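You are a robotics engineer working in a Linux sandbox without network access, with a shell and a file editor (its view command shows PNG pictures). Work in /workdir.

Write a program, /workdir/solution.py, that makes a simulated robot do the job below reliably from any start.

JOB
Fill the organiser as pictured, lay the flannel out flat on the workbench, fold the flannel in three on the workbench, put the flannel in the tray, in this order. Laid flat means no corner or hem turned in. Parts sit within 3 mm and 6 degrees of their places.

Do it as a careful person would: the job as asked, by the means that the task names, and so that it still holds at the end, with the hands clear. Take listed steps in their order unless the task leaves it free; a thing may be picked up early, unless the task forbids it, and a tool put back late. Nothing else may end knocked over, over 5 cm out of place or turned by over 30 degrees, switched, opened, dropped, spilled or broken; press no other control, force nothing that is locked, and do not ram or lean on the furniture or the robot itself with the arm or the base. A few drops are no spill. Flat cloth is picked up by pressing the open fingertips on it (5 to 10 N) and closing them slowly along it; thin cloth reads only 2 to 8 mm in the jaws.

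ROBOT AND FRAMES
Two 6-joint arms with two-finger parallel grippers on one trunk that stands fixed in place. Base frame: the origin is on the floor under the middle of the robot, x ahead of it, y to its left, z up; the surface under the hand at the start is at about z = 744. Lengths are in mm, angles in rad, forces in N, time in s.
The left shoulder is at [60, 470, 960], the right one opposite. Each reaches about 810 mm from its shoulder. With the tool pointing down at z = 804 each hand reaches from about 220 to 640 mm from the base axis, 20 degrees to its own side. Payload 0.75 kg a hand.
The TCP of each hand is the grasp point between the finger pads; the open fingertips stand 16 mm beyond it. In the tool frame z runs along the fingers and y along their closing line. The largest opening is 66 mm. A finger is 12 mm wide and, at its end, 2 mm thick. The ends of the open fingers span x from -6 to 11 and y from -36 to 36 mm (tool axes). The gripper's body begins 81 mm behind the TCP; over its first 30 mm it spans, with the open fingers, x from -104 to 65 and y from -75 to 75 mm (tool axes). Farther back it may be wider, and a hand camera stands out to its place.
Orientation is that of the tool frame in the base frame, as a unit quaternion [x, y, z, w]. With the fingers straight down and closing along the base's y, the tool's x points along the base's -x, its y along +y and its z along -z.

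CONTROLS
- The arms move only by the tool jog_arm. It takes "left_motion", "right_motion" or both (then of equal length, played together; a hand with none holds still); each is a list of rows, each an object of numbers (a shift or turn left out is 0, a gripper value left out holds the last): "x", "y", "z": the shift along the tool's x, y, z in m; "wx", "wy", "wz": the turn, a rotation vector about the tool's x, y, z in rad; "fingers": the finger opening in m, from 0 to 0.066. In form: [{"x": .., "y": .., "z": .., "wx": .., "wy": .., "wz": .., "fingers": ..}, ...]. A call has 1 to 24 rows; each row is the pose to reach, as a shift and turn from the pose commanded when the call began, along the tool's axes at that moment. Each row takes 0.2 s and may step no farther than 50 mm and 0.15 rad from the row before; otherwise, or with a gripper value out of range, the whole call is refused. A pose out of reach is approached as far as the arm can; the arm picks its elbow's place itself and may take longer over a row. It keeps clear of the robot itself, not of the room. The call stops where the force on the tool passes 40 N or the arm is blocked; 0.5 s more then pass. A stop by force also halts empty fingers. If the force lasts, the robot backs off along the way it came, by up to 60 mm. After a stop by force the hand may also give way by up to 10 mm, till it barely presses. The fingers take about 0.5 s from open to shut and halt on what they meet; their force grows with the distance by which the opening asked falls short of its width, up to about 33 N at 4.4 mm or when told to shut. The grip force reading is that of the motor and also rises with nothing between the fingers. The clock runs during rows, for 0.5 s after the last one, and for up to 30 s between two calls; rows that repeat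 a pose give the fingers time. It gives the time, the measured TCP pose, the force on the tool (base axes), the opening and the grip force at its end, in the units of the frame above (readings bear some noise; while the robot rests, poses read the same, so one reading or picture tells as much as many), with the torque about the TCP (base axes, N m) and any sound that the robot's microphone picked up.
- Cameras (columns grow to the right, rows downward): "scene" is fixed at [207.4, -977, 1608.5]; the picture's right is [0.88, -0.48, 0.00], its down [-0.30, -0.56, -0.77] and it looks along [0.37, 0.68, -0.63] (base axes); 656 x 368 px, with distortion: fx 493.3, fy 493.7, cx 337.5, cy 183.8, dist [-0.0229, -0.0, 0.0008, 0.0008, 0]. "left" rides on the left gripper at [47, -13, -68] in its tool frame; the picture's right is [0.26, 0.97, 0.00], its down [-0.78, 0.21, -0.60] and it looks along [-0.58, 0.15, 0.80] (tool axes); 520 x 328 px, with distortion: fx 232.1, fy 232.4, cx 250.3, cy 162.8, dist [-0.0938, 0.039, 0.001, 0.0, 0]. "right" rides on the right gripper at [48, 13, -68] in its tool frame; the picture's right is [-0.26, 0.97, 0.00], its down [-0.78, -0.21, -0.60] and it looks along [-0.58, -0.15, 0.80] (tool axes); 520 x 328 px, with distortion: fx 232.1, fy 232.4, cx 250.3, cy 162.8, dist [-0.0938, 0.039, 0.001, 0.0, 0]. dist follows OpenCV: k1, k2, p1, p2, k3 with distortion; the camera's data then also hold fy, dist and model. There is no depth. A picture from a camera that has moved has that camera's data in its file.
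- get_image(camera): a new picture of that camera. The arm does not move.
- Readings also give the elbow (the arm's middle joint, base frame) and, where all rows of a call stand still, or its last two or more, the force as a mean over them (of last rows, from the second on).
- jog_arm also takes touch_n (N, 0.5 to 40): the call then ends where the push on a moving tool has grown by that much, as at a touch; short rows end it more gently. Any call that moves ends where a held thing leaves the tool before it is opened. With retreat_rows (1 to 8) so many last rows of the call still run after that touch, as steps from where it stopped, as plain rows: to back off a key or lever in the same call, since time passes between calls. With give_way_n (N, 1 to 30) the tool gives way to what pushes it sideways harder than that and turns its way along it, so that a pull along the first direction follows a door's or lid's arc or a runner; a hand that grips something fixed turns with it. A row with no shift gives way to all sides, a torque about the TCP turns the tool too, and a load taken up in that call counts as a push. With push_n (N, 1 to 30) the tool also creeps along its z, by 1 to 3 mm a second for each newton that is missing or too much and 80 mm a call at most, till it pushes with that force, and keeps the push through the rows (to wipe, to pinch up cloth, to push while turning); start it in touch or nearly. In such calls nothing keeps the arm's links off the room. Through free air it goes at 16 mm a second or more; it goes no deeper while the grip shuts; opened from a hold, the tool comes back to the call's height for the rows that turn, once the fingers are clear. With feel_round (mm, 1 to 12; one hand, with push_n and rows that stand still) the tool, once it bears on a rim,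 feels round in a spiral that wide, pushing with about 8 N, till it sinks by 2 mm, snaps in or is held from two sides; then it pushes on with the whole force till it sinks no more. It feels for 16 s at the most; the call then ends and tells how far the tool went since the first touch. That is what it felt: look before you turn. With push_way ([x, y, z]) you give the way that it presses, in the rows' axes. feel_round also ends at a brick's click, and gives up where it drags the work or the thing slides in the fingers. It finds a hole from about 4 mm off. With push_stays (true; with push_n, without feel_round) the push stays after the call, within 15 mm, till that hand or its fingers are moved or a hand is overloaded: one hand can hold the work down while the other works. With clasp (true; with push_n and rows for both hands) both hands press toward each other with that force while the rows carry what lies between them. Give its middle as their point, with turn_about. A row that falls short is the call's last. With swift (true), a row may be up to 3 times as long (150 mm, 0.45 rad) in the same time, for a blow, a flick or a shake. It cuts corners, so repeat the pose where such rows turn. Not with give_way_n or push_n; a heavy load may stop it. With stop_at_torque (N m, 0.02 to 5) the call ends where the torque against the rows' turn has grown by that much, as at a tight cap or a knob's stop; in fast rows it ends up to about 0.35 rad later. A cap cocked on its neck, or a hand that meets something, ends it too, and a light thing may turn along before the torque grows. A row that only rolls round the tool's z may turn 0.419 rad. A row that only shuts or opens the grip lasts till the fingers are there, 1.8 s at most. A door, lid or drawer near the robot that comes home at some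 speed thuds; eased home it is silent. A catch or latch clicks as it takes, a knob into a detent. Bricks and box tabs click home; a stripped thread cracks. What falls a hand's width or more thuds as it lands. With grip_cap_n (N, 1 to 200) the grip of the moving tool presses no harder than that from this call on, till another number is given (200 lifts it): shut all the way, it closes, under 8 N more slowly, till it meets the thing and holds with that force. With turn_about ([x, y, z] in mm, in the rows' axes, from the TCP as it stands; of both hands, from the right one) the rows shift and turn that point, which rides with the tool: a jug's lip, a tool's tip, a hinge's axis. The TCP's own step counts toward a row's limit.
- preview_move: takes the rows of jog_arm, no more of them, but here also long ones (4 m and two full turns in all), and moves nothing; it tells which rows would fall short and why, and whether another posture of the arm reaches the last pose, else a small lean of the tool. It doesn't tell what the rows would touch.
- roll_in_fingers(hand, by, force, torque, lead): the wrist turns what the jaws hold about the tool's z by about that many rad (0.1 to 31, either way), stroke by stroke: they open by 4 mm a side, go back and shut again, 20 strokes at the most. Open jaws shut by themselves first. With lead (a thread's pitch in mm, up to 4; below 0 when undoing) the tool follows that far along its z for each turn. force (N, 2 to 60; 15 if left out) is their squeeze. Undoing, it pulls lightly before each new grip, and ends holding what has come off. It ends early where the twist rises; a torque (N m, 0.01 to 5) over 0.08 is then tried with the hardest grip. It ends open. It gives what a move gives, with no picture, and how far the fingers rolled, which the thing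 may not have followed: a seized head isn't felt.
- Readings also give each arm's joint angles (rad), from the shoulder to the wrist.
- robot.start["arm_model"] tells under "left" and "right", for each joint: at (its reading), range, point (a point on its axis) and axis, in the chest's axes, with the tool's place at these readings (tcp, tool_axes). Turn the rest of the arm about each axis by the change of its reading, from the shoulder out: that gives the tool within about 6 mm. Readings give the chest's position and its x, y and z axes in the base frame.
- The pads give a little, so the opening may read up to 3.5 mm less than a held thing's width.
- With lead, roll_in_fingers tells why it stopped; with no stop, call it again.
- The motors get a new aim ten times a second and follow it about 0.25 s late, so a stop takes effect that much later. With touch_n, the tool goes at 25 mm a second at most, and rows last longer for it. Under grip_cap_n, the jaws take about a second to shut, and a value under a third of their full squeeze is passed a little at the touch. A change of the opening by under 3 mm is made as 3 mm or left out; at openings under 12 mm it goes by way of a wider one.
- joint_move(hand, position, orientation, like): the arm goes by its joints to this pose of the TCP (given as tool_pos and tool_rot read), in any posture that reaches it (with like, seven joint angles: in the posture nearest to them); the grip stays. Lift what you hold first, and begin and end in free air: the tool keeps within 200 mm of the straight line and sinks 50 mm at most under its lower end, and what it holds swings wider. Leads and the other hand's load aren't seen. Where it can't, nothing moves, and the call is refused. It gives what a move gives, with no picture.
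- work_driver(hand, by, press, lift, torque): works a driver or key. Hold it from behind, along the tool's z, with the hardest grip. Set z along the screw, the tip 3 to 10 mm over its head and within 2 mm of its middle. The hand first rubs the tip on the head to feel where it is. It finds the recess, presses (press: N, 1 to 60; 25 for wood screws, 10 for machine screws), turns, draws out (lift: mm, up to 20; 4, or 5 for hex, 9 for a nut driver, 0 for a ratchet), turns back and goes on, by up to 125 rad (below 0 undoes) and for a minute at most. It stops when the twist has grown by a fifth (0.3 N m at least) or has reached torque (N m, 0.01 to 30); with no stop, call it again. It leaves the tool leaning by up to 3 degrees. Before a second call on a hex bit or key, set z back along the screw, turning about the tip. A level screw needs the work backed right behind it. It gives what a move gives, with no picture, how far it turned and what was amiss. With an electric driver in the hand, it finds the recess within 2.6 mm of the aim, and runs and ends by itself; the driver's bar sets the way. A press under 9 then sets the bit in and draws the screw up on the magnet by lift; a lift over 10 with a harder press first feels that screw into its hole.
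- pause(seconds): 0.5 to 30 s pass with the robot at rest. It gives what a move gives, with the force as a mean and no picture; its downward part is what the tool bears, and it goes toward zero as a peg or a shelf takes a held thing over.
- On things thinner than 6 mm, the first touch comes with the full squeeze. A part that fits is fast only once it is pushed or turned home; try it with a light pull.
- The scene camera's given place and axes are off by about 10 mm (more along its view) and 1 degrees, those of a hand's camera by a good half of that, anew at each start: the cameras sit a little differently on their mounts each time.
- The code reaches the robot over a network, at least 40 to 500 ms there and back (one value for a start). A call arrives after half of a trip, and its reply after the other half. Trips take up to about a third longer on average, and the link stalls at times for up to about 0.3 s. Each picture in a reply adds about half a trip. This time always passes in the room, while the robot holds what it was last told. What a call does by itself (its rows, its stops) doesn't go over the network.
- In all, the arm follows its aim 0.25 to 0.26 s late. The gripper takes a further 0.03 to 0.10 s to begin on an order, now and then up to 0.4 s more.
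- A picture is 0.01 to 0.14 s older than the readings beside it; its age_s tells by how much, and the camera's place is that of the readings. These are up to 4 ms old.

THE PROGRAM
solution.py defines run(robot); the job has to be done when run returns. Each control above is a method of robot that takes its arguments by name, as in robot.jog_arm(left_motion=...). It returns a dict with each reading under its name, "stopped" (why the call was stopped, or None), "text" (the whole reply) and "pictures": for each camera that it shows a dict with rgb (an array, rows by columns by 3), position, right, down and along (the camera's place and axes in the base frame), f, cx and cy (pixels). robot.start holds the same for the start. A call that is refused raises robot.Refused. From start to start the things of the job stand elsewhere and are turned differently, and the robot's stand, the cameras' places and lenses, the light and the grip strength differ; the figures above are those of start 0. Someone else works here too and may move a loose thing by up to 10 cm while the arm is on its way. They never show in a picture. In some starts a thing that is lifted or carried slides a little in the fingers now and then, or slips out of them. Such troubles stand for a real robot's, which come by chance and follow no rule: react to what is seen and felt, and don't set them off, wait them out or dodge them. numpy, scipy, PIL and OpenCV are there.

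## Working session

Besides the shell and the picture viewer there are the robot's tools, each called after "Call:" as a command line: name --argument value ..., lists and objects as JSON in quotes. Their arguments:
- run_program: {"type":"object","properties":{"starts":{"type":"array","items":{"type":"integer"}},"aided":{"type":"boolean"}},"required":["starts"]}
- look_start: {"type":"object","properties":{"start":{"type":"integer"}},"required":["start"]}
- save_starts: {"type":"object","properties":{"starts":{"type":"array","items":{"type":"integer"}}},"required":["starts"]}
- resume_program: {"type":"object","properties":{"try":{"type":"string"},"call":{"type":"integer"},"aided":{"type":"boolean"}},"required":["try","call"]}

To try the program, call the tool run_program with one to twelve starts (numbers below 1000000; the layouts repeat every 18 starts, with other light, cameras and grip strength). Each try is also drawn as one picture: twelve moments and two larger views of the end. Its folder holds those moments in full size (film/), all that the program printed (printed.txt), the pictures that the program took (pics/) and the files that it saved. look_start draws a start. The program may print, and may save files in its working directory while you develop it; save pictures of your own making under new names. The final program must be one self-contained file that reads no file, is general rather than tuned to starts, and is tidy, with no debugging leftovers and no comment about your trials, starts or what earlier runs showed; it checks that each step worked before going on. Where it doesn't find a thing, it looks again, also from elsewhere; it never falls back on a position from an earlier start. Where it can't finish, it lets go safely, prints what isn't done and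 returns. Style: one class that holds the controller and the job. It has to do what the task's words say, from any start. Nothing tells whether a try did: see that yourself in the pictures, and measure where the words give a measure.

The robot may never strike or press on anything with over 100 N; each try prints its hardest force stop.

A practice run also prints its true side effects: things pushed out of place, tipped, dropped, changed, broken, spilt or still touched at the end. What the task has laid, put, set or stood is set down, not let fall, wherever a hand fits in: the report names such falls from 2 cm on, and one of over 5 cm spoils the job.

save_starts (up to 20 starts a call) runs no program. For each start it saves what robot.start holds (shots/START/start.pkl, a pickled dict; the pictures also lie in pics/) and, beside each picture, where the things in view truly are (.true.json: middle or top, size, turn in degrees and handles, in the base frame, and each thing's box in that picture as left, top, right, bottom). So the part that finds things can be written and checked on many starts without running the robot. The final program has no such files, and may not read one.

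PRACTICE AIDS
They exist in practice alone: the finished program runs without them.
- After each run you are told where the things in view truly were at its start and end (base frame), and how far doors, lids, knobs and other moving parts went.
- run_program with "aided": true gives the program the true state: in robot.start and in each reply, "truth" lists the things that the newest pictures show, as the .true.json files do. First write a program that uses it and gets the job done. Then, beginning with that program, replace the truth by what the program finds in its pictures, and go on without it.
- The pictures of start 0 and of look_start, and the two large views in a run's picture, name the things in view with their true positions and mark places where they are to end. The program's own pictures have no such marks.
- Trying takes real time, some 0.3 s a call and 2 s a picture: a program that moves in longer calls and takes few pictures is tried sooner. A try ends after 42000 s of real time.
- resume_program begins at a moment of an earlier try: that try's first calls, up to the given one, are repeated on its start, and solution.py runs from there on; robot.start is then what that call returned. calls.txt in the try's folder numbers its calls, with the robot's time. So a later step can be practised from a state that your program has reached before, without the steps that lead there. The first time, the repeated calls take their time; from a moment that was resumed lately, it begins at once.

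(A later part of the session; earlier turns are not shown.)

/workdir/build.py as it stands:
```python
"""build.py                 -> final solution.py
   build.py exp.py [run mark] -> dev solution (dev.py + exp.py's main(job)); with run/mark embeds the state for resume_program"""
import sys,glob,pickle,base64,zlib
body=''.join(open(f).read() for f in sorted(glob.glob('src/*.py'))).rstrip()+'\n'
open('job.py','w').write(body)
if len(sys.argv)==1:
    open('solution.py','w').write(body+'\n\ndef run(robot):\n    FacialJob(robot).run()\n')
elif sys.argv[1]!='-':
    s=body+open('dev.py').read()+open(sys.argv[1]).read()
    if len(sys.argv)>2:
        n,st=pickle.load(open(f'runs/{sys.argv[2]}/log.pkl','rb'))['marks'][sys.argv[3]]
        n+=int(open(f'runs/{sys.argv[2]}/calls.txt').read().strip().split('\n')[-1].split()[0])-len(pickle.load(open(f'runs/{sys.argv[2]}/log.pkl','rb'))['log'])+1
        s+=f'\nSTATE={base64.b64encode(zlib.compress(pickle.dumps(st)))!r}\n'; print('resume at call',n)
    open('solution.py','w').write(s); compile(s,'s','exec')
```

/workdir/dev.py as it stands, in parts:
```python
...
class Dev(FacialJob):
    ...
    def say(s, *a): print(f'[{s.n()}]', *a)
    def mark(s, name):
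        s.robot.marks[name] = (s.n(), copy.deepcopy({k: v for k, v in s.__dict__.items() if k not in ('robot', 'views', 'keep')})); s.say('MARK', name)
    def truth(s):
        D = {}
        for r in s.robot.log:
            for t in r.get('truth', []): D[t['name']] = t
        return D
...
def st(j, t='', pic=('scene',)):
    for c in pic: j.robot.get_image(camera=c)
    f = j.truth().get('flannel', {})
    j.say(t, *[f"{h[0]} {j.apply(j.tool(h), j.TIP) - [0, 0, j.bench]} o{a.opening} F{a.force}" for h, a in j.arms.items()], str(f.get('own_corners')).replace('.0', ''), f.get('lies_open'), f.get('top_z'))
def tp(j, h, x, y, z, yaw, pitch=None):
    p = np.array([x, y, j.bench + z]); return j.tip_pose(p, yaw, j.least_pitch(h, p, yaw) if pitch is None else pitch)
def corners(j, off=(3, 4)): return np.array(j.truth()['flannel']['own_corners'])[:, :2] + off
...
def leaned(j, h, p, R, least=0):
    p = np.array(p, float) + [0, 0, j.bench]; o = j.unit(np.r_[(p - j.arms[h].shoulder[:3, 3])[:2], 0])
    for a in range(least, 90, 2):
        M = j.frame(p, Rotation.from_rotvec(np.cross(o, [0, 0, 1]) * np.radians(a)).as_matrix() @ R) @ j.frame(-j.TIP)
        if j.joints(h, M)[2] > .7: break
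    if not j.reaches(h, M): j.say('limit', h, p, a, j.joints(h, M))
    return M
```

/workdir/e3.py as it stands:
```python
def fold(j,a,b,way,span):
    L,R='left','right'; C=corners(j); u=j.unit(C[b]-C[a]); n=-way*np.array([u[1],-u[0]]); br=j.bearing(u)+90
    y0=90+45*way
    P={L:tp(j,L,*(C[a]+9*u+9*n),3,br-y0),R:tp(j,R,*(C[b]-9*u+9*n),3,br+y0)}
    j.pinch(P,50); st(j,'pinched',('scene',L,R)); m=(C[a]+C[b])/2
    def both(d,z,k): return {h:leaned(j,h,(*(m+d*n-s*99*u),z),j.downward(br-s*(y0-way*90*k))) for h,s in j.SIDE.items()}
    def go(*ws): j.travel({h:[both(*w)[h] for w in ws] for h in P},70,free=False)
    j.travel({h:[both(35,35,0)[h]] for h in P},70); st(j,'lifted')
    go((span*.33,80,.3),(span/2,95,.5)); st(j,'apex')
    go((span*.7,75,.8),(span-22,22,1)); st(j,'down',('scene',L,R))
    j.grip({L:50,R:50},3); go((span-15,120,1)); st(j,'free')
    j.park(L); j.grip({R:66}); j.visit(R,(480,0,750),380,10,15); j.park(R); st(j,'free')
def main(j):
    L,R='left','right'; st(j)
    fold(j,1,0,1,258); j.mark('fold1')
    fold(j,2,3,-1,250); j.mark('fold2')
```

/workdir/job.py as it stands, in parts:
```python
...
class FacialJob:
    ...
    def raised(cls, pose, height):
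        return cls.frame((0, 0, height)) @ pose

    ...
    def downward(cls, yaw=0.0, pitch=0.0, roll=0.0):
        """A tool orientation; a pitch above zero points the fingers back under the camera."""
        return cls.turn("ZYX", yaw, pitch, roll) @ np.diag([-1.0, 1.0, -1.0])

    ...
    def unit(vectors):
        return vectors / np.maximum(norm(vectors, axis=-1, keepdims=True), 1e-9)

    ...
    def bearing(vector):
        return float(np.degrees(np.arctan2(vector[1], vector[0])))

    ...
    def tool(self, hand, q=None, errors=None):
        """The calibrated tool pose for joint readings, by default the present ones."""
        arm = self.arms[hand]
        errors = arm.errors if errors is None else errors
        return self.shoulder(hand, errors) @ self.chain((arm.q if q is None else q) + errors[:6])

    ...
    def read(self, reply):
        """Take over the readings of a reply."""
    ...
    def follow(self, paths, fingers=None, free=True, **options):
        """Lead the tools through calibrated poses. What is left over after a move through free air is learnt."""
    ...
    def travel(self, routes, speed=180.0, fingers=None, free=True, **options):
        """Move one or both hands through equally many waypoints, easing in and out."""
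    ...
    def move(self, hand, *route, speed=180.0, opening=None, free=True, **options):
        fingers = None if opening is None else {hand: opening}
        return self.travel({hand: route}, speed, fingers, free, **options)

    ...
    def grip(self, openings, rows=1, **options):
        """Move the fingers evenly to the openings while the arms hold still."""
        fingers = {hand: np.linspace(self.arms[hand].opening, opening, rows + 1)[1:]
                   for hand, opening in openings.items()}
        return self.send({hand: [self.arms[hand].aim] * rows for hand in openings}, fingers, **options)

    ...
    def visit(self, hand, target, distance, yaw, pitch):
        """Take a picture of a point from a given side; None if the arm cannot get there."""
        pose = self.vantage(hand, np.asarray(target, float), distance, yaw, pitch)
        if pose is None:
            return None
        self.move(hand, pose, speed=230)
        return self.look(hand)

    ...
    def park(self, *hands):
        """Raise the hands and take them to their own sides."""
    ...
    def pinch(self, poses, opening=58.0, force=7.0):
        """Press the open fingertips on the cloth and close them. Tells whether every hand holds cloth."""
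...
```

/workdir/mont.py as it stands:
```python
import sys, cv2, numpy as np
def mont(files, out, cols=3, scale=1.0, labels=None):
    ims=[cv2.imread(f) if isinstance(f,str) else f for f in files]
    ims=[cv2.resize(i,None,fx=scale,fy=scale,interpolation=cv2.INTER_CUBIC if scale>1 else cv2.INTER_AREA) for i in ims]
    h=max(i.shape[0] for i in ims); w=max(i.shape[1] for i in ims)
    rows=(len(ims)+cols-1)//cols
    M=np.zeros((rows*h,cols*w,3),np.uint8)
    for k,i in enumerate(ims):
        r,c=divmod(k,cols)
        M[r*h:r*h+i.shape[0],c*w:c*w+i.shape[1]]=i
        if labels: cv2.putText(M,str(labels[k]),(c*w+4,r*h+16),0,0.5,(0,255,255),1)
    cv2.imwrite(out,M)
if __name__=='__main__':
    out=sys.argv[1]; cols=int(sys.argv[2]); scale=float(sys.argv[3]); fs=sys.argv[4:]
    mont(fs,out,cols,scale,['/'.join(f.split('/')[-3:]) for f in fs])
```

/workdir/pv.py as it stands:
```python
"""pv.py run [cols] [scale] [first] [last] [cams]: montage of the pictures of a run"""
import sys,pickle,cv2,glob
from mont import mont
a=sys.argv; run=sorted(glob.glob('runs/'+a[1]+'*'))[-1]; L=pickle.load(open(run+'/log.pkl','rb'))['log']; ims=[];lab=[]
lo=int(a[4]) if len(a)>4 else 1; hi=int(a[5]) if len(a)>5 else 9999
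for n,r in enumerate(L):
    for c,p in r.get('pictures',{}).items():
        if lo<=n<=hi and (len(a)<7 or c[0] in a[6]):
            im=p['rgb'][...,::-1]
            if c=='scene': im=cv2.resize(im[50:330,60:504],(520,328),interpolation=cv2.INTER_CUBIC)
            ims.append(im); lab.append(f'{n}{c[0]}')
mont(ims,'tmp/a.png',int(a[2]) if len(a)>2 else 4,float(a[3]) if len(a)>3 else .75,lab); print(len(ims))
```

```bash
cd /workdir && cat runs/016_start0/out.txt; python3 pv.py 016 5 .6
```

```text
[1]  l [326.3 449.4 270.6] o54.0 F[ 8.6 -1.   1.5] r [316.9 -41.1 331.2] o66.0 F[ -9.9 -14.7  -8.8] [[263, -144, 748], [275, 103, 754], [652, 109, 747], [651, -129, 755]] 1.0 756.0
[7] pinched l [283.7  93.    2.9] o2.7 F[ 1.  -4.4 10.7] r [ 273.7 -127.9    3.8] o2.4 F[ 2.3  8.9 11.2] [[273, -135, 759], [276, 87, 768], [646, 105, 747], [635, -136, 755]] 0.98 768.0
[9] lifted l [314.6  79.3  36.7] o2.7 F[-6.4  9.2  2. ] r [ 302.7 -115.7   37.9] o2.4 F[-0.5 -1.7 -5.3] [[303, -124, 794], [307, 73, 802], [646, 105, 747], [635, -136, 755]] 0.92 802.0
[11] apex l [426.2  96.   93.3] o2.4 F[-9.1 22.3 -3.2] r [ 412.2 -135.4   96.9] o2.1 F[ -8.8 -19.3   2.2] [[407, -147, 853], [421, 86, 859], [646, 105, 747], [635, -136, 755]] 0.66 859.0
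[15] down l [514.9  73.9  22.1] o2.4 F[-8.8  7.8  2.7] r [ 503.1 -129.4   18.9] o1.8 F[-14.6 -11.5   2.4] [[492, -140, 775], [513, 65, 788], [646, 105, 747], [634, -137, 755]] 0.63 788.0
[18] free l [522.   73.9 118.4] o50.4 F[ 3.6 -2.8 -4.9] r [ 510.8 -128.2  118.5] o49.8 F[ 5.8  5.3 -5.4] [[512, -145, 753], [552, 94, 759], [646, 105, 747], [634, -137, 755]] 0.63 768.0
[24] free l [325.2 451.1 269.7] o50.4 F[ 8.1 -1.   0.9] r [ 329.5 -450.6  273.6] o65.7 F[8.5 1.4 1.5] [[512, -145, 753], [552, 94, 759], [646, 105, 747], [634, -137, 755]] 0.63 768.0
[24] MARK fold1
[30] pinched l [632.3  91.4   4. ] o4.2 F[-4.3  0.  13.2] r [ 620.  -112.5    4.9] o3.9 F[-3.8  0.4 16.7] [[528, -144, 753], [560, 96, 757], [626, 87, 750], [622, -114, 759]] 0.61 766.0
[32] lifted l [609.5  89.5  27. ] o3.9 F[ 5.4 -3.3 -6.9] r [ 602.6 -107.5   35.6] o3.9 F[20.5 13.9 -6.2] [[528, -144, 753], [559, 96, 758], [604, 85, 774], [605, -108, 790]] 0.56 791.0
[34] apex l [533.4  98.9 104.8] o3.6 F[-2.7  5.5 -5. ] r [ 525.8 -115.5  101.2] o3.6 F[ 0.7 -2.2 -5.6] [[511, -143, 775], [518, 98, 798], [529, 94, 852], [522, -111, 851]] 0.35 863.0
[38] down l [423.3  94.6  26.8] o3.6 F[  9.7 -10.4  -4.2] r [413.1 -99.8  26.5] o3.6 F[11.8 11.4 -4.9] [[440, -140, 771], [450, 98, 759], [419, 89, 773], [402, -95, 775]] 0.26 785.0
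[41] free l [415.3  97.6 121.2] o49.5 F[ 0.3 -1.3 -7.2] r [404.6 -99.1 121.1] o49.5 F[ 1.4  1.  -7. ] [[442, -141, 769], [451, 99, 759], [370, 109, 761], [351, -127, 747]] 0.36 781.0
[48] free l [326.  450.9 272.9] o49.5 F[ 7.9 -1.4  0.7] r [ 330.4 -452.   274.9] o65.7 F[8.3 0.1 2.1] [[442, -141, 769], [451, 99, 759], [370, 109, 761], [351, -127, 747]] 0.36 781.0
[48] MARK fold2
23
```

View /workdir/tmp/a.png

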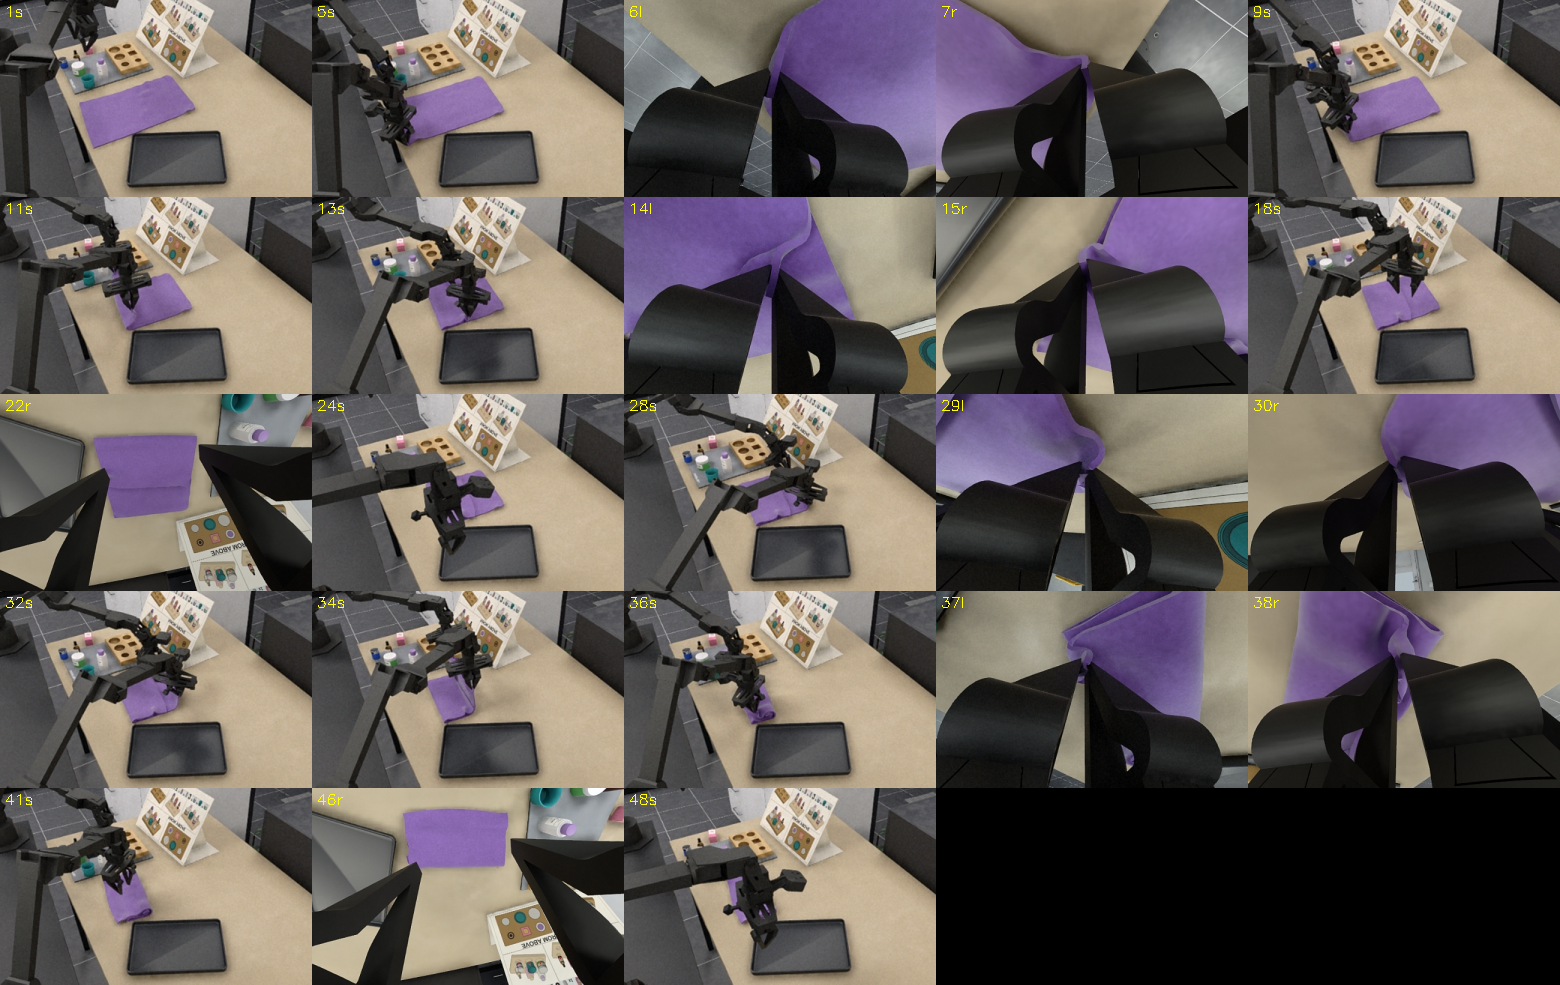

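```bash
cd /workdir && python3 - <<'E'
s=open('e3.py').read()
s=s.replace("fold(j,1,0,1,258)","fold(j,1,0,1,228)").replace("fold(j,2,3,-1,250)","fold(j,2,3,-1,240)").replace(";  st(j,'lifted')","").replace("s*99*u","s*(100-10*np.sin(k*np.pi))*u").replace(",('scene',L,R)","")
s+='''    carry(j)
def carry(j,dx=0,op=66):
    R='right'; f=j.truth()['flannel']; c=np.array(f['centre'][:2])+[3+dx,4]; T=j.places['tray']; ty=T[2]-90
    P=tp(j,R,*c,8,0+90); j.pinch({R:P},op,10); st(j,'pinched',('scene',R))
    j.move(R,j.raised(P,90),speed=60); st(j,'up',('scene',R))
    Q=tp(j,R,*(T[:2]+dx*np.array([np.cos(np.radians(ty)),np.sin(np.radians(ty))])),14,ty+90)
    j.move(R,j.raised(Q,90),speed=80); st(j,'over')
    j.move(R,Q,speed=50); st(j,'down'); j.grip({R:66},8); j.move(R,j.raised(Q,90)); 
    j.visit(R,(*T[:2],750),380,10,15); j.move(R,tp(j,R,350,0,300,0,-20)); st(j,'free')
'''
open('e3.py','w').write(s)
E
python3 build.py e3.py 015_start0 laid
```

```text
resume at call 65
```

Call:
resume_program --try "015_start0" --call 65 --aided true

```text
start 0: the program ran to its end; ended at 278 s after 60 calls; force stops 0; side effects: none; picture: runs/017_start0/film.png
truly, at the start (base frame, mm): cleanser bottle middle [406.0, 219.0, 796.0], turned -88.0 degrees; rose toner flask middle [407.0, 470.0, 761.0], turned -13.0 degrees; serum dropper bottle middle [331.0, 353.0, 791.0], turned -50.0 degrees; clay mask pot middle [323.0, 291.0, 775.0], turned -88.0 degrees; mask mixing cup middle [337.0, 188.0, 774.0], turned 34.0 degrees; eye balm pot middle [275.0, 372.0, 773.0], turned -168.0 degrees; flannel middle [488.0, 2.0, 762.0], its own corners [[511.0, -90.0, 747.0], [502.0, -19.0, 747.0], [526.0, 185.0, 755.0], [633.0, -32.0, 749.0]], 41% lying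 open; workbench top [641.0, -41.0, 744.0], turned -88.0 degrees; cloth tray top [488.0, -311.0, 748.0], turned -115.0 degrees; tray middle [488.0, -311.0, 754.0], turned -115.0 degrees; facial kit board middle [437.0, 296.0, 748.0], turned -88.0 degrees
truly, at the end (base frame, mm): cleanser bottle middle [406.0, 219.0, 796.0], turned -88.0 degrees; rose toner flask middle [407.0, 470.0, 761.0], turned -13.0 degrees; serum dropper bottle middle [331.0, 353.0, 791.0], turned -50.0 degrees; clay mask pot middle [323.0, 291.0, 775.0], turned -88.0 degrees; mask mixing cup middle [337.0, 188.0, 774.0], turned 34.0 degrees; eye balm pot middle [275.0, 372.0, 773.0], turned -168.0 degrees; flannel middle [488.0, -324.0, 766.0], its own corners [[393.0, -309.0, 751.0], [559.0, -407.0, 757.0], [598.0, -360.0, 770.0], [383.0, -271.0, 781.0]], 27% lying open; workbench top [641.0, -41.0, 744.0], turned -88.0 degrees; cloth tray top [488.0, -311.0, 748.0], turned -115.0 degrees; facial kit board middle [437.0, 296.0, 748.0], turned -88.0 degrees; facial organiser middle [532.0, 300.0, 765.0], turned -88.0 degrees
```

```bash
cd /workdir && cat runs/017_start0/out.txt; python3 pv.py 017 4 .75 14
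```

```text
[1]  l [326.3 449.4 270.6] o54.0 F[ 8.6 -1.   1.5] r [316.9 -41.1 331.2] o66.0 F[ -9.9 -14.7  -8.8] [[263, -144, 748], [275, 103, 754], [652, 109, 747], [651, -129, 755]] 1.0 756.0
[5] pinched l [284.5  92.7   2.8] o3.6 F[ 1.1 -4.5 10.5] r [ 275.3 -128.8    3.9] o3.3 F[-1.1  1.5 10.3] [[276, -137, 759], [284, 93, 761], [647, 103, 747], [635, -137, 755]] 0.97 761.0
[7] lifted l [315.7  81.1  36.8] o3.3 F[-7.3  8.3  2.2] r [ 302.2 -117.2   37. ] o2.7 F[-1.  -0.4 -6.7] [[303, -126, 792], [315, 81, 795], [647, 103, 747], [635, -137, 755]] 0.92 795.0
[9] apex l [421.   96.4  95.8] o2.4 F[-8.4 26.8  1.9] r [ 402.7 -138.8   91.1] o2.7 F[-10.8 -26.3  -1.7] [[397, -153, 848], [416, 97, 855], [647, 103, 747], [635, -137, 755]] 0.72 855.0
[11] down l [482.8  75.3  21.4] o1.8 F[-15.1  13.6   2.7] r [ 471.3 -127.7   20.2] o2.7 F[-10.4  -8.4   3.7] [[460, -139, 777], [474, 74, 781], [647, 103, 747], [635, -137, 755]] 0.69 781.0
[14] free l [491.2  74.3 121.7] o49.8 F[ 13.5 -12.5  -2. ] r [ 480.8 -128.   119.2] o50.4 F[ 3.8  3.6 -6.3] [[480, -148, 754], [500, 89, 755], [647, 103, 747], [635, -137, 755]] 0.7 767.0
[20] free l [324.1 450.5 269.3] o49.8 F[ 7.9 -0.9  1.1] r [ 329.6 -451.   272.7] o66.0 F[8.8 1.5 1.2] [[480, -148, 754], [500, 89, 755], [647, 103, 747], [635, -137, 755]] 0.7 767.0
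[20] MARK fold1
   [call 23] STOPPED stopped in row 9 (right hand): the held thing left the tool; the commanded pose is now the measured one
[25] pinched l [631.9  87.4   5.4] o3.9 F[-5.3  2.7  1.2] r [ 621.8 -110.3    6.1] o4.2 F[ 3.2  1.2 -0.3] [[488, -149, 754], [509, 91, 755], [627, 81, 751], [623, -114, 759]] 0.68 767.0
[27] lifted l [615.7  82.1  51.9] o3.9 F[ 15.3 -10.7  -5.7] r [ 609.5 -103.6   58.9] o4.2 F[17.5 11.9 -6. ] [[488, -149, 754], [509, 91, 755], [610, 77, 798], [610, -106, 811]] 0.64 815.0
[29] apex l [540.5  93.7  98.7] o3.9 F[ 1.1  2.3 -5.8] r [ 534.2 -112.8   96.6] o3.9 F[15.6  7.3 -3.1] [[487, -150, 754], [508, 91, 755], [536, 88, 845], [531, -109, 847]] 0.43 856.0
[31] down l [431.5  91.7  26. ] o3.9 F[ 10.3 -13.   -3.9] r [421.8 -99.6  27.5] o3.9 F[11.  13.3 -3.2] [[464, -143, 758], [487, 84, 773], [427, 86, 772], [412, -96, 776]] 0.31 786.0
[34] free l [426.1  96.7 122. ] o49.8 F[ 1.4 -1.2 -5.5] r [ 414.9 -100.5  120.9] o49.8 F[ 1.2  1.2 -7.3] [[465, -146, 757], [489, 85, 771], [444, 100, 769], [432, -130, 773]] 0.32 783.0
[41] free l [325.6 450.5 270.2] o49.8 F[ 7.1 -1.2  1.7] r [ 328.8 -449.7  275.2] o66.0 F[7.6 1.2 0.9] [[465, -146, 757], [489, 85, 771], [444, 100, 769], [432, -130, 773]] 0.32 783.0
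[41] MARK fold2
   [call 44] STOPPED stopped in row 2 (right hand): the held thing left the tool; the commanded pose is now the measured one
[47] pinched l [325.6 450.7 270.2] o49.8 F[ 0.5  0.2 -0.5] r [435.8 -15.1  11.4] o16.5 F[12.1 15.   4.8] [[466, -144, 757], [488, 80, 771], [451, 93, 774], [427, -130, 775]] 0.27 796.0
[50] up l [325.6 450.7 270.2] o49.8 F[ 0.5 -0.6 -0.8] r [436.4  -6.3 114.6] o15.3 F[ 1.7  2.4 -6.2] [[463, -115, 805], [482, 74, 814], [432, 95, 849], [426, -109, 828]] 0.2 895.0
[52] over l [325.6 450.7 270.2] o49.8 F[ 0.8 -1.   0.9] r [ 495.6 -308.3  110.3] o12.6 F[13.3  6.  -3.1] [[392, -311, 791], [544, -385, 804], [589, -346, 825], [403, -284, 827]] 0.19 887.0
[54] down l [325.6 450.7 270.2] o49.8 F[-0.3 -0.7 -0.3] r [ 495.6 -310.5   23.7] o12.6 F[-3.3 -2.8 14.1] [[394, -309, 751], [545, -398, 759], [603, -344, 782], [393, -270, 790]] 0.23 805.0
[60] free l [325.6 450.8 270.2] o49.8 F[ 1.   0.  -0.5] r [345.9   1.1 293.2] o66.0 F[ -7.5 -16.8  -6.5] [[393, -309, 751], [559, -407, 757], [598, -360, 770], [383, -271, 781]] 0.27 793.0
18
```

View /workdir/tmp/a.png

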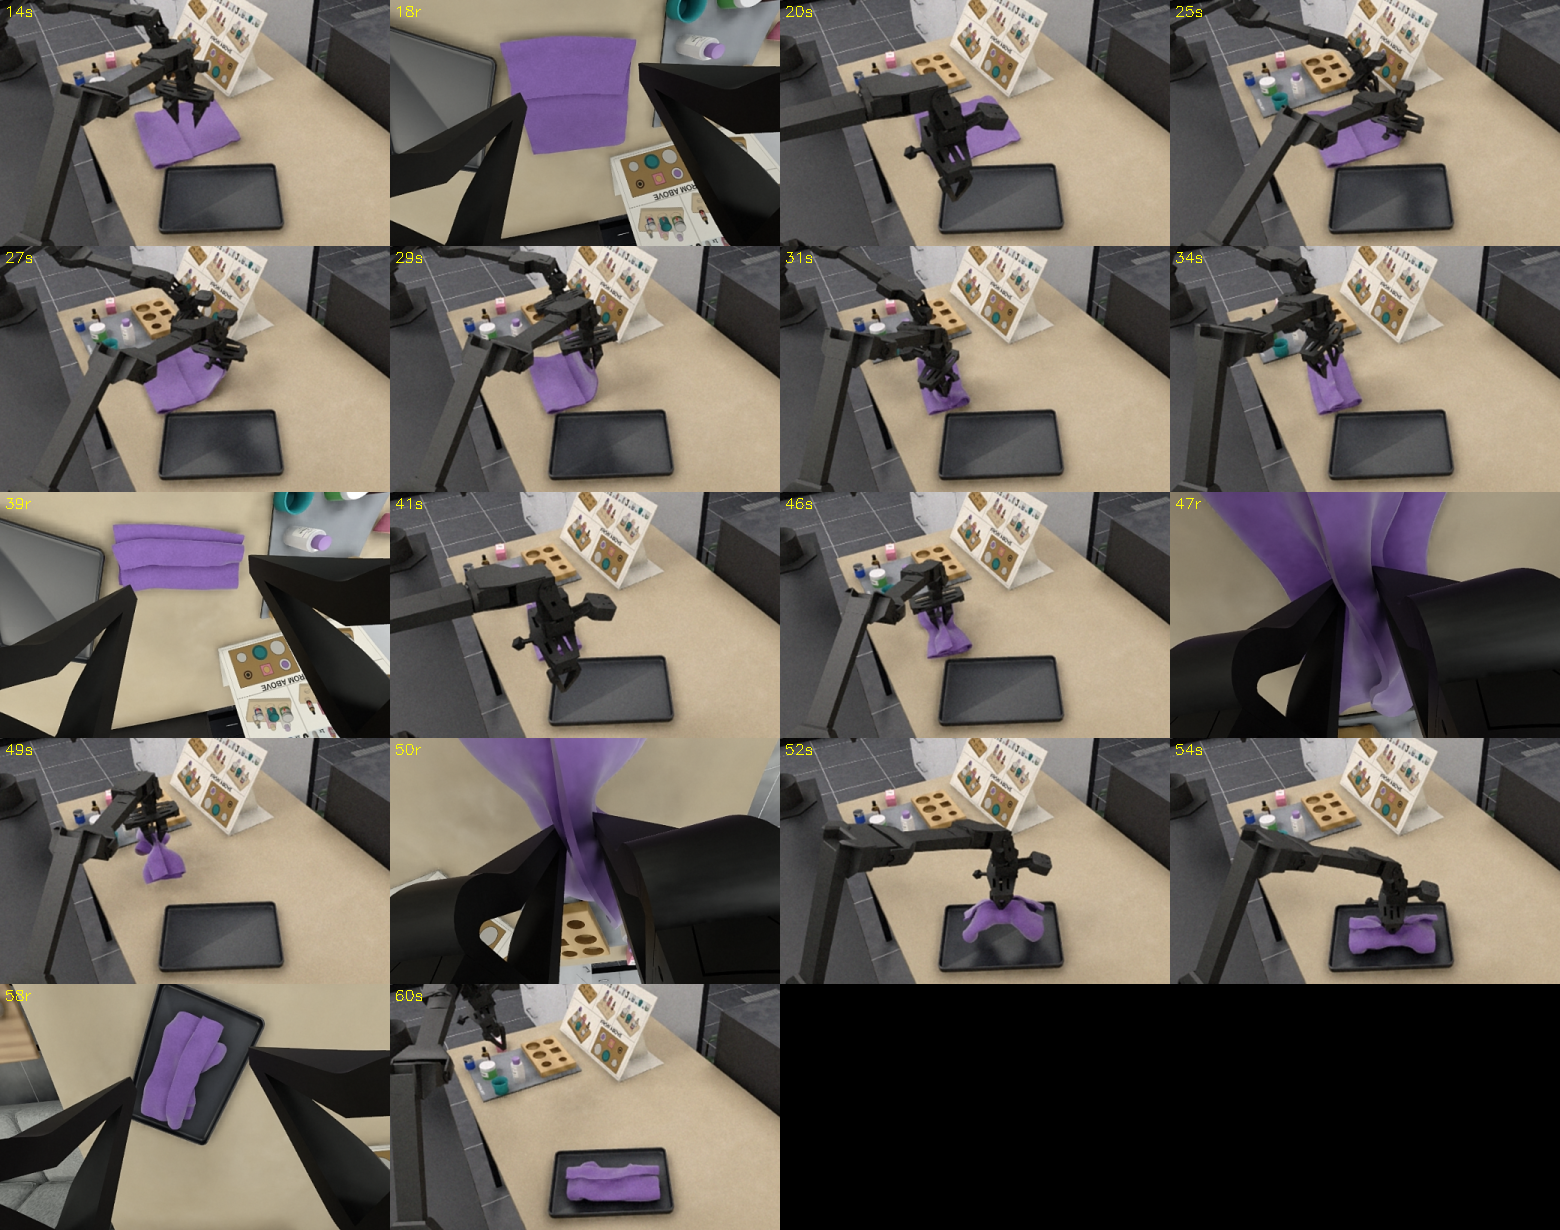

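```bash
cd /workdir
cat > e3.py <<'E'
def fold(j,a,b,way,span,low):
    L,R='left','right'; C=corners(j); u=j.unit(C[b]-C[a]); n=-way*np.array([u[1],-u[0]]); br=j.bearing(u)+90
    y0=90+45*way
    P={L:tp(j,L,*(C[a]+9*u+9*n),3,br-y0),R:tp(j,R,*(C[b]-9*u+9*n),3,br+y0)}
    j.pinch(P,50); st(j,'pinched'); m=(C[a]+C[b])/2
    def both(d,z,k,w=97): return {h:leaned(j,h,(*(m+d*n-s*w*u),z),j.downward(br-s*(y0-way*90*k),-24*np.sin(k*np.pi)**.5 if 0<k<1 else 0)) for h,s in j.SIDE.items()}
    def go(*ws,**k): j.travel({h:[both(*w)[h] for w in ws] for h in P},70,**k)
    go((35,35,0,94)); st(j,'lifted')
    go((span*.33,80,.3),(span/2,95,.5),free=False); st(j,'apex')
    go((span*.7,75,.8),(span-25,low,1),free=False); st(j,'down')
    j.follow({h:[both(span-25+7*k,low,1,97+4*k)[h] for k in range(1,9)] for h in P},{h:np.minimum(np.arange(1,9)*12,36) for h in P},free=False); st(j,'swept')
    go((span+30,120,1,130)); 
    j.park(L); j.grip({R:66}); j.visit(R,(440,0,750),380,10,15); st(j,'free')
def main(j):
    L,R='left','right'; st(j)
    fold(j,2,3,-1,245,14); j.mark('fold1')
    fold(j,1,0,1,262,21); j.mark('fold2')
    carry(j)
def carry(j):
    R='right'; f=j.truth()['flannel']; j.say(f); K=np.array(f['corners'])[:,:2]+[3,4]; K=K[np.argsort(K[:,0])[:2]]; c=K.mean(0)+[14,0]; T=j.places['tray']; ty=T[2]+90; d=np.array([np.cos(np.radians(ty)),np.sin(np.radians(ty))])
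    P=tp(j,R,*c,6,90); j.pinch({R:P},66,10); st(j,'pinched',('scene',R))
    j.move(R,tp(j,R,*(c+[25,0]),60,90),speed=60); st(j,'up')
    j.move(R,tp(j,R,*(c+[70,0]),150,90),speed=60); st(j,'up',('scene',R))
    j.move(R,tp(j,R,*(T[:2]+50*d),150,ty+90),speed=80); st(j,'over')
    j.move(R,tp(j,R,*(T[:2]+45*d),110,ty+90),tp(j,R,*(T[:2]-5*d),65,ty+90),speed=50); st(j,'half')
    j.move(R,tp(j,R,*(T[:2]-35*d),20,ty+90),speed=50); st(j,'down'); j.grip({R:66},8); j.move(R,j.raised(j.tool(R),90)); 
    j.visit(R,(*T[:2],750),380,10,15); j.move(R,tp(j,R,350,0,300,0,-20)); st(j,'free')
E
python3 build.py e3.py 015_start0 laid
```

```text
resume at call 65
```

Call:
resume_program --try "015_start0" --call 65 --aided true

```text
start 0: the program ran to its end; ended at 285 s after 61 calls; force stops 0; side effects: none; picture: runs/018_start0/film.png
truly, at the start (base frame, mm): cleanser bottle middle [406.0, 219.0, 796.0], turned -88.0 degrees; rose toner flask middle [407.0, 470.0, 761.0], turned -13.0 degrees; serum dropper bottle middle [331.0, 353.0, 791.0], turned -50.0 degrees; clay mask pot middle [323.0, 291.0, 775.0], turned -88.0 degrees; mask mixing cup middle [337.0, 188.0, 774.0], turned 34.0 degrees; eye balm pot middle [275.0, 372.0, 773.0], turned -168.0 degrees; flannel middle [488.0, 2.0, 762.0], its own corners [[511.0, -90.0, 747.0], [502.0, -19.0, 747.0], [526.0, 185.0, 755.0], [633.0, -32.0, 749.0]], 41% lying open; workbench top [641.0, -41.0, 744.0], turned -88.0 degrees; cloth tray top [488.0, -311.0, 748.0], turned -115.0 degrees; tray middle [488.0, -311.0, 754.0], turned -115.0 degrees; facial kit board middle [437.0, 296.0, 748.0], turned -88.0 degrees
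truly, at the end (base frame, mm): cleanser bottle middle [406.0, 219.0, 796.0], turned -88.0 degrees; rose toner flask middle [407.0, 470.0, 761.0], turned -13.0 degrees; serum dropper bottle middle [331.0, 353.0, 791.0], turned -50.0 degrees; clay mask pot middle [323.0, 291.0, 775.0], turned -88.0 degrees; mask mixing cup middle [337.0, 188.0, 774.0], turned 34.0 degrees; eye balm pot middle [275.0, 372.0, 773.0], turned -168.0 degrees; flannel middle [485.0, -327.0, 763.0], its own corners [[614.0, -308.0, 764.0], [433.0, -210.0, 751.0], [361.0, -304.0, 769.0], [574.0, -376.0, 773.0]], 30% lying open; workbench top [641.0, -41.0, 744.0], turned -88.0 degrees; cloth tray top [488.0, -311.0, 748.0], turned -115.0 degrees; facial kit board middle [437.0, 296.0, 748.0], turned -88.0 degrees; facial organiser middle [532.0, 300.0, 765.0], turned -88.0 degrees
```

```bash
cd /workdir && cat runs/018_start0/out.txt; python3 pv.py 018 5 .6 6
```

```text
[1]  l [326.3 449.4 270.6] o54.0 F[ 8.6 -1.   1.5] r [316.9 -41.1 331.2] o66.0 F[ -9.9 -14.7  -8.8] [[263, -144, 748], [275, 103, 754], [652, 109, 747], [651, -129, 755]] 1.0 756.0
[5] pinched l [640.   97.5   4.5] o3.6 F[ 8.7 -6.3 13. ] r [ 640.3 -109.6    5.4] o5.4 F[ 5.3  5.2 13.4] [[277, -141, 748], [280, 103, 754], [635, 92, 747], [642, -111, 760]] 0.95 760.0
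[7] lifted l [619.1  88.9  34. ] o3.3 F[ 1.5 -2.1 -6.2] r [618.6 -99.9  34.5] o5.4 F[ 2.7  1.9 -6.9] [[277, -141, 748], [280, 103, 754], [614, 84, 777], [620, -101, 789]] 0.91 789.0
[9] apex l [532.8  94.4  93.3] o2.7 F[ 17.9 -10.6  -2.5] r [ 533.9 -103.    96. ] o3.6 F[16.2 10.3 -4.6] [[277, -141, 748], [280, 103, 754], [529, 89, 835], [530, -99, 849]] 0.7 849.0
[11] down l [437.3  90.4  15.3] o2.7 F[ 2.6 -2.9  5.7] r [ 437.4 -101.9   16.3] o3.3 F[3.1 2.6 4.5] [[277, -141, 748], [280, 103, 754], [434, 85, 758], [425, -97, 764]] 0.63 776.0
[13] swept l [381.1 122.8  14.9] o36.0 F[  9.5 -10.   -5. ] r [ 379.9 -131.8   16.1] o36.3 F[ 8.9  9.2 -6.6] [[276, -141, 748], [285, 106, 754], [402, 101, 759], [400, -119, 753]] 0.63 766.0
[20] free l [326.  450.7 272. ] o36.0 F[ 1.4  0.  -5. ] r [353.4 -19.5 274. ] o66.0 F[-11.5 -16.   -7.8] [[276, -141, 748], [285, 106, 754], [402, 101, 759], [400, -119, 753]] 0.63 766.0
[20] MARK fold1
   [call 23] STOPPED stopped in row 8 (left hand): the held thing left the tool; the commanded pose is now the measured one
[25] pinched l [296.3  95.7   2.9] o2.7 F[ 2.3 -3.3  2.9] r [ 289.1 -121.2    4.3] o2.4 F[1.2 3.6 1.6] [[285, -124, 756], [294, 94, 766], [391, 106, 758], [388, -122, 753]] 0.64 766.0
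[27] lifted l [325.5  78.9  41.2] o2.4 F[-5.5 12.8 -1.8] r [ 321.  -102.1   47.4] o2.4 F[ -5.  -10.8   4.1] [[316, -105, 800], [323, 77, 804], [391, 106, 758], [388, -122, 753]] 0.59 804.0
[29] apex l [416.2  75.  100. ] o2.4 F[-8.2  6.5  1.9] r [ 409.8 -113.8   96. ] o2.4 F[ 1.8  1.1 -4.2] [[405, -122, 848], [411, 82, 860], [393, 106, 762], [388, -122, 755]] 0.38 861.0
[31] down l [520.8  72.6  25.5] o2.4 F[-14.8  12.8   1.4] r [ 511.4 -120.3   18.2] o2.4 F[-15.  -11.1   2.2] [[506, -126, 771], [510, 73, 789], [443, 104, 770], [432, -124, 774]] 0.3 789.0
[33] swept l [577.1 106.3  21.8] o36.0 F[ 19.9 -13.6  -5.5] r [ 567.  -157.5   17.4] o36.0 F[-16.  -10.4   2.3] [[524, -137, 766], [544, 88, 761], [445, 107, 769], [433, -125, 775]] 0.31 786.0
[39] free l [314.1 447.  267.4] o36.0 F[ 7.8 -0.8  1.3] r [350.7 -18.4 274. ] o66.0 F[ -9.8 -13.7  -6.6] [[524, -137, 766], [544, 88, 761], [445, 107, 769], [433, -125, 775]] 0.31 786.0
[39] MARK fold2
[39] {'name': 'flannel', 'centre': [465.0, -16.0, 758.0], 'corners': [[412.0, -140.0, 764.0], [524.0, -137.0, 766.0], [525.0, 111.0, 756.0], [426.0, 113.0, 756.0]], 'top_z': 786.0, 'own_corners': [[524.0, -137.0, 766.0], [544.0, 88.0, 761.0], [445.0, 107.0, 769.0], [433.0, -125.0, 775.0]], 'lies_open': 0.31}
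[44] pinched l [314.  447.1 267.6] o36.0 F[ 7.  -1.3  1. ] r [444.1 -13.4   7.5] o15.0 F[-2.9 -5.8 17.5] [[519, -134, 770], [538, 78, 766], [441, 101, 771], [429, -124, 776]] 0.27 788.0
[46] up l [314.  447.1 267.5] o36.0 F[ 6.9 -1.   1.3] r [458.1 -13.6  47.7] o14.1 F[ -9.4 -10.8  -1.8] [[518, -138, 766], [533, 81, 747], [457, 93, 781], [441, -124, 797]] 0.25 827.0
[49] up l [314.  447.1 267.5] o36.0 F[ 7.8 -0.8  1.3] r [506.2 -11.1 147.7] o14.1 F[ 0.9  1.8 -6.9] [[543, -99, 788], [549, 53, 815], [502, 72, 867], [492, -113, 852]] 0.17 930.0
[51] over l [314.  447.1 267.5] o36.0 F[ 8.2 -1.8  1.6] r [ 510.3 -263.3  145.9] o10.8 F[14.1  6.2 -2.5] [[605, -292, 812], [470, -213, 787], [421, -254, 839], [588, -311, 885]] 0.16 926.0
[53] half l [314.  447.1 267.5] o36.0 F[ 7.3 -1.   0.6] r [ 489.6 -311.3   65.1] o10.8 F[12.6  5.1 -3.5] [[605, -295, 754], [461, -206, 751], [392, -299, 764], [569, -350, 801]] 0.22 845.0
[55] down l [314.  447.1 267.5] o36.0 F[ 7.9 -1.6  2.3] r [ 479.8 -337.8   24.7] o10.8 F[1.4 1.6 4.2] [[609, -307, 766], [438, -212, 751], [365, -307, 767], [569, -374, 776]] 0.27 805.0
[61] free l [313.9 447.1 267.5] o36.0 F[ 7.9 -1.1  0.8] r [352.    4.1 297.5] o66.0 F[ -7.8 -18.1  -8.2] [[614, -308, 764], [433, -210, 751], [361, -304, 769], [574, -376, 773]] 0.3 793.0
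23
```

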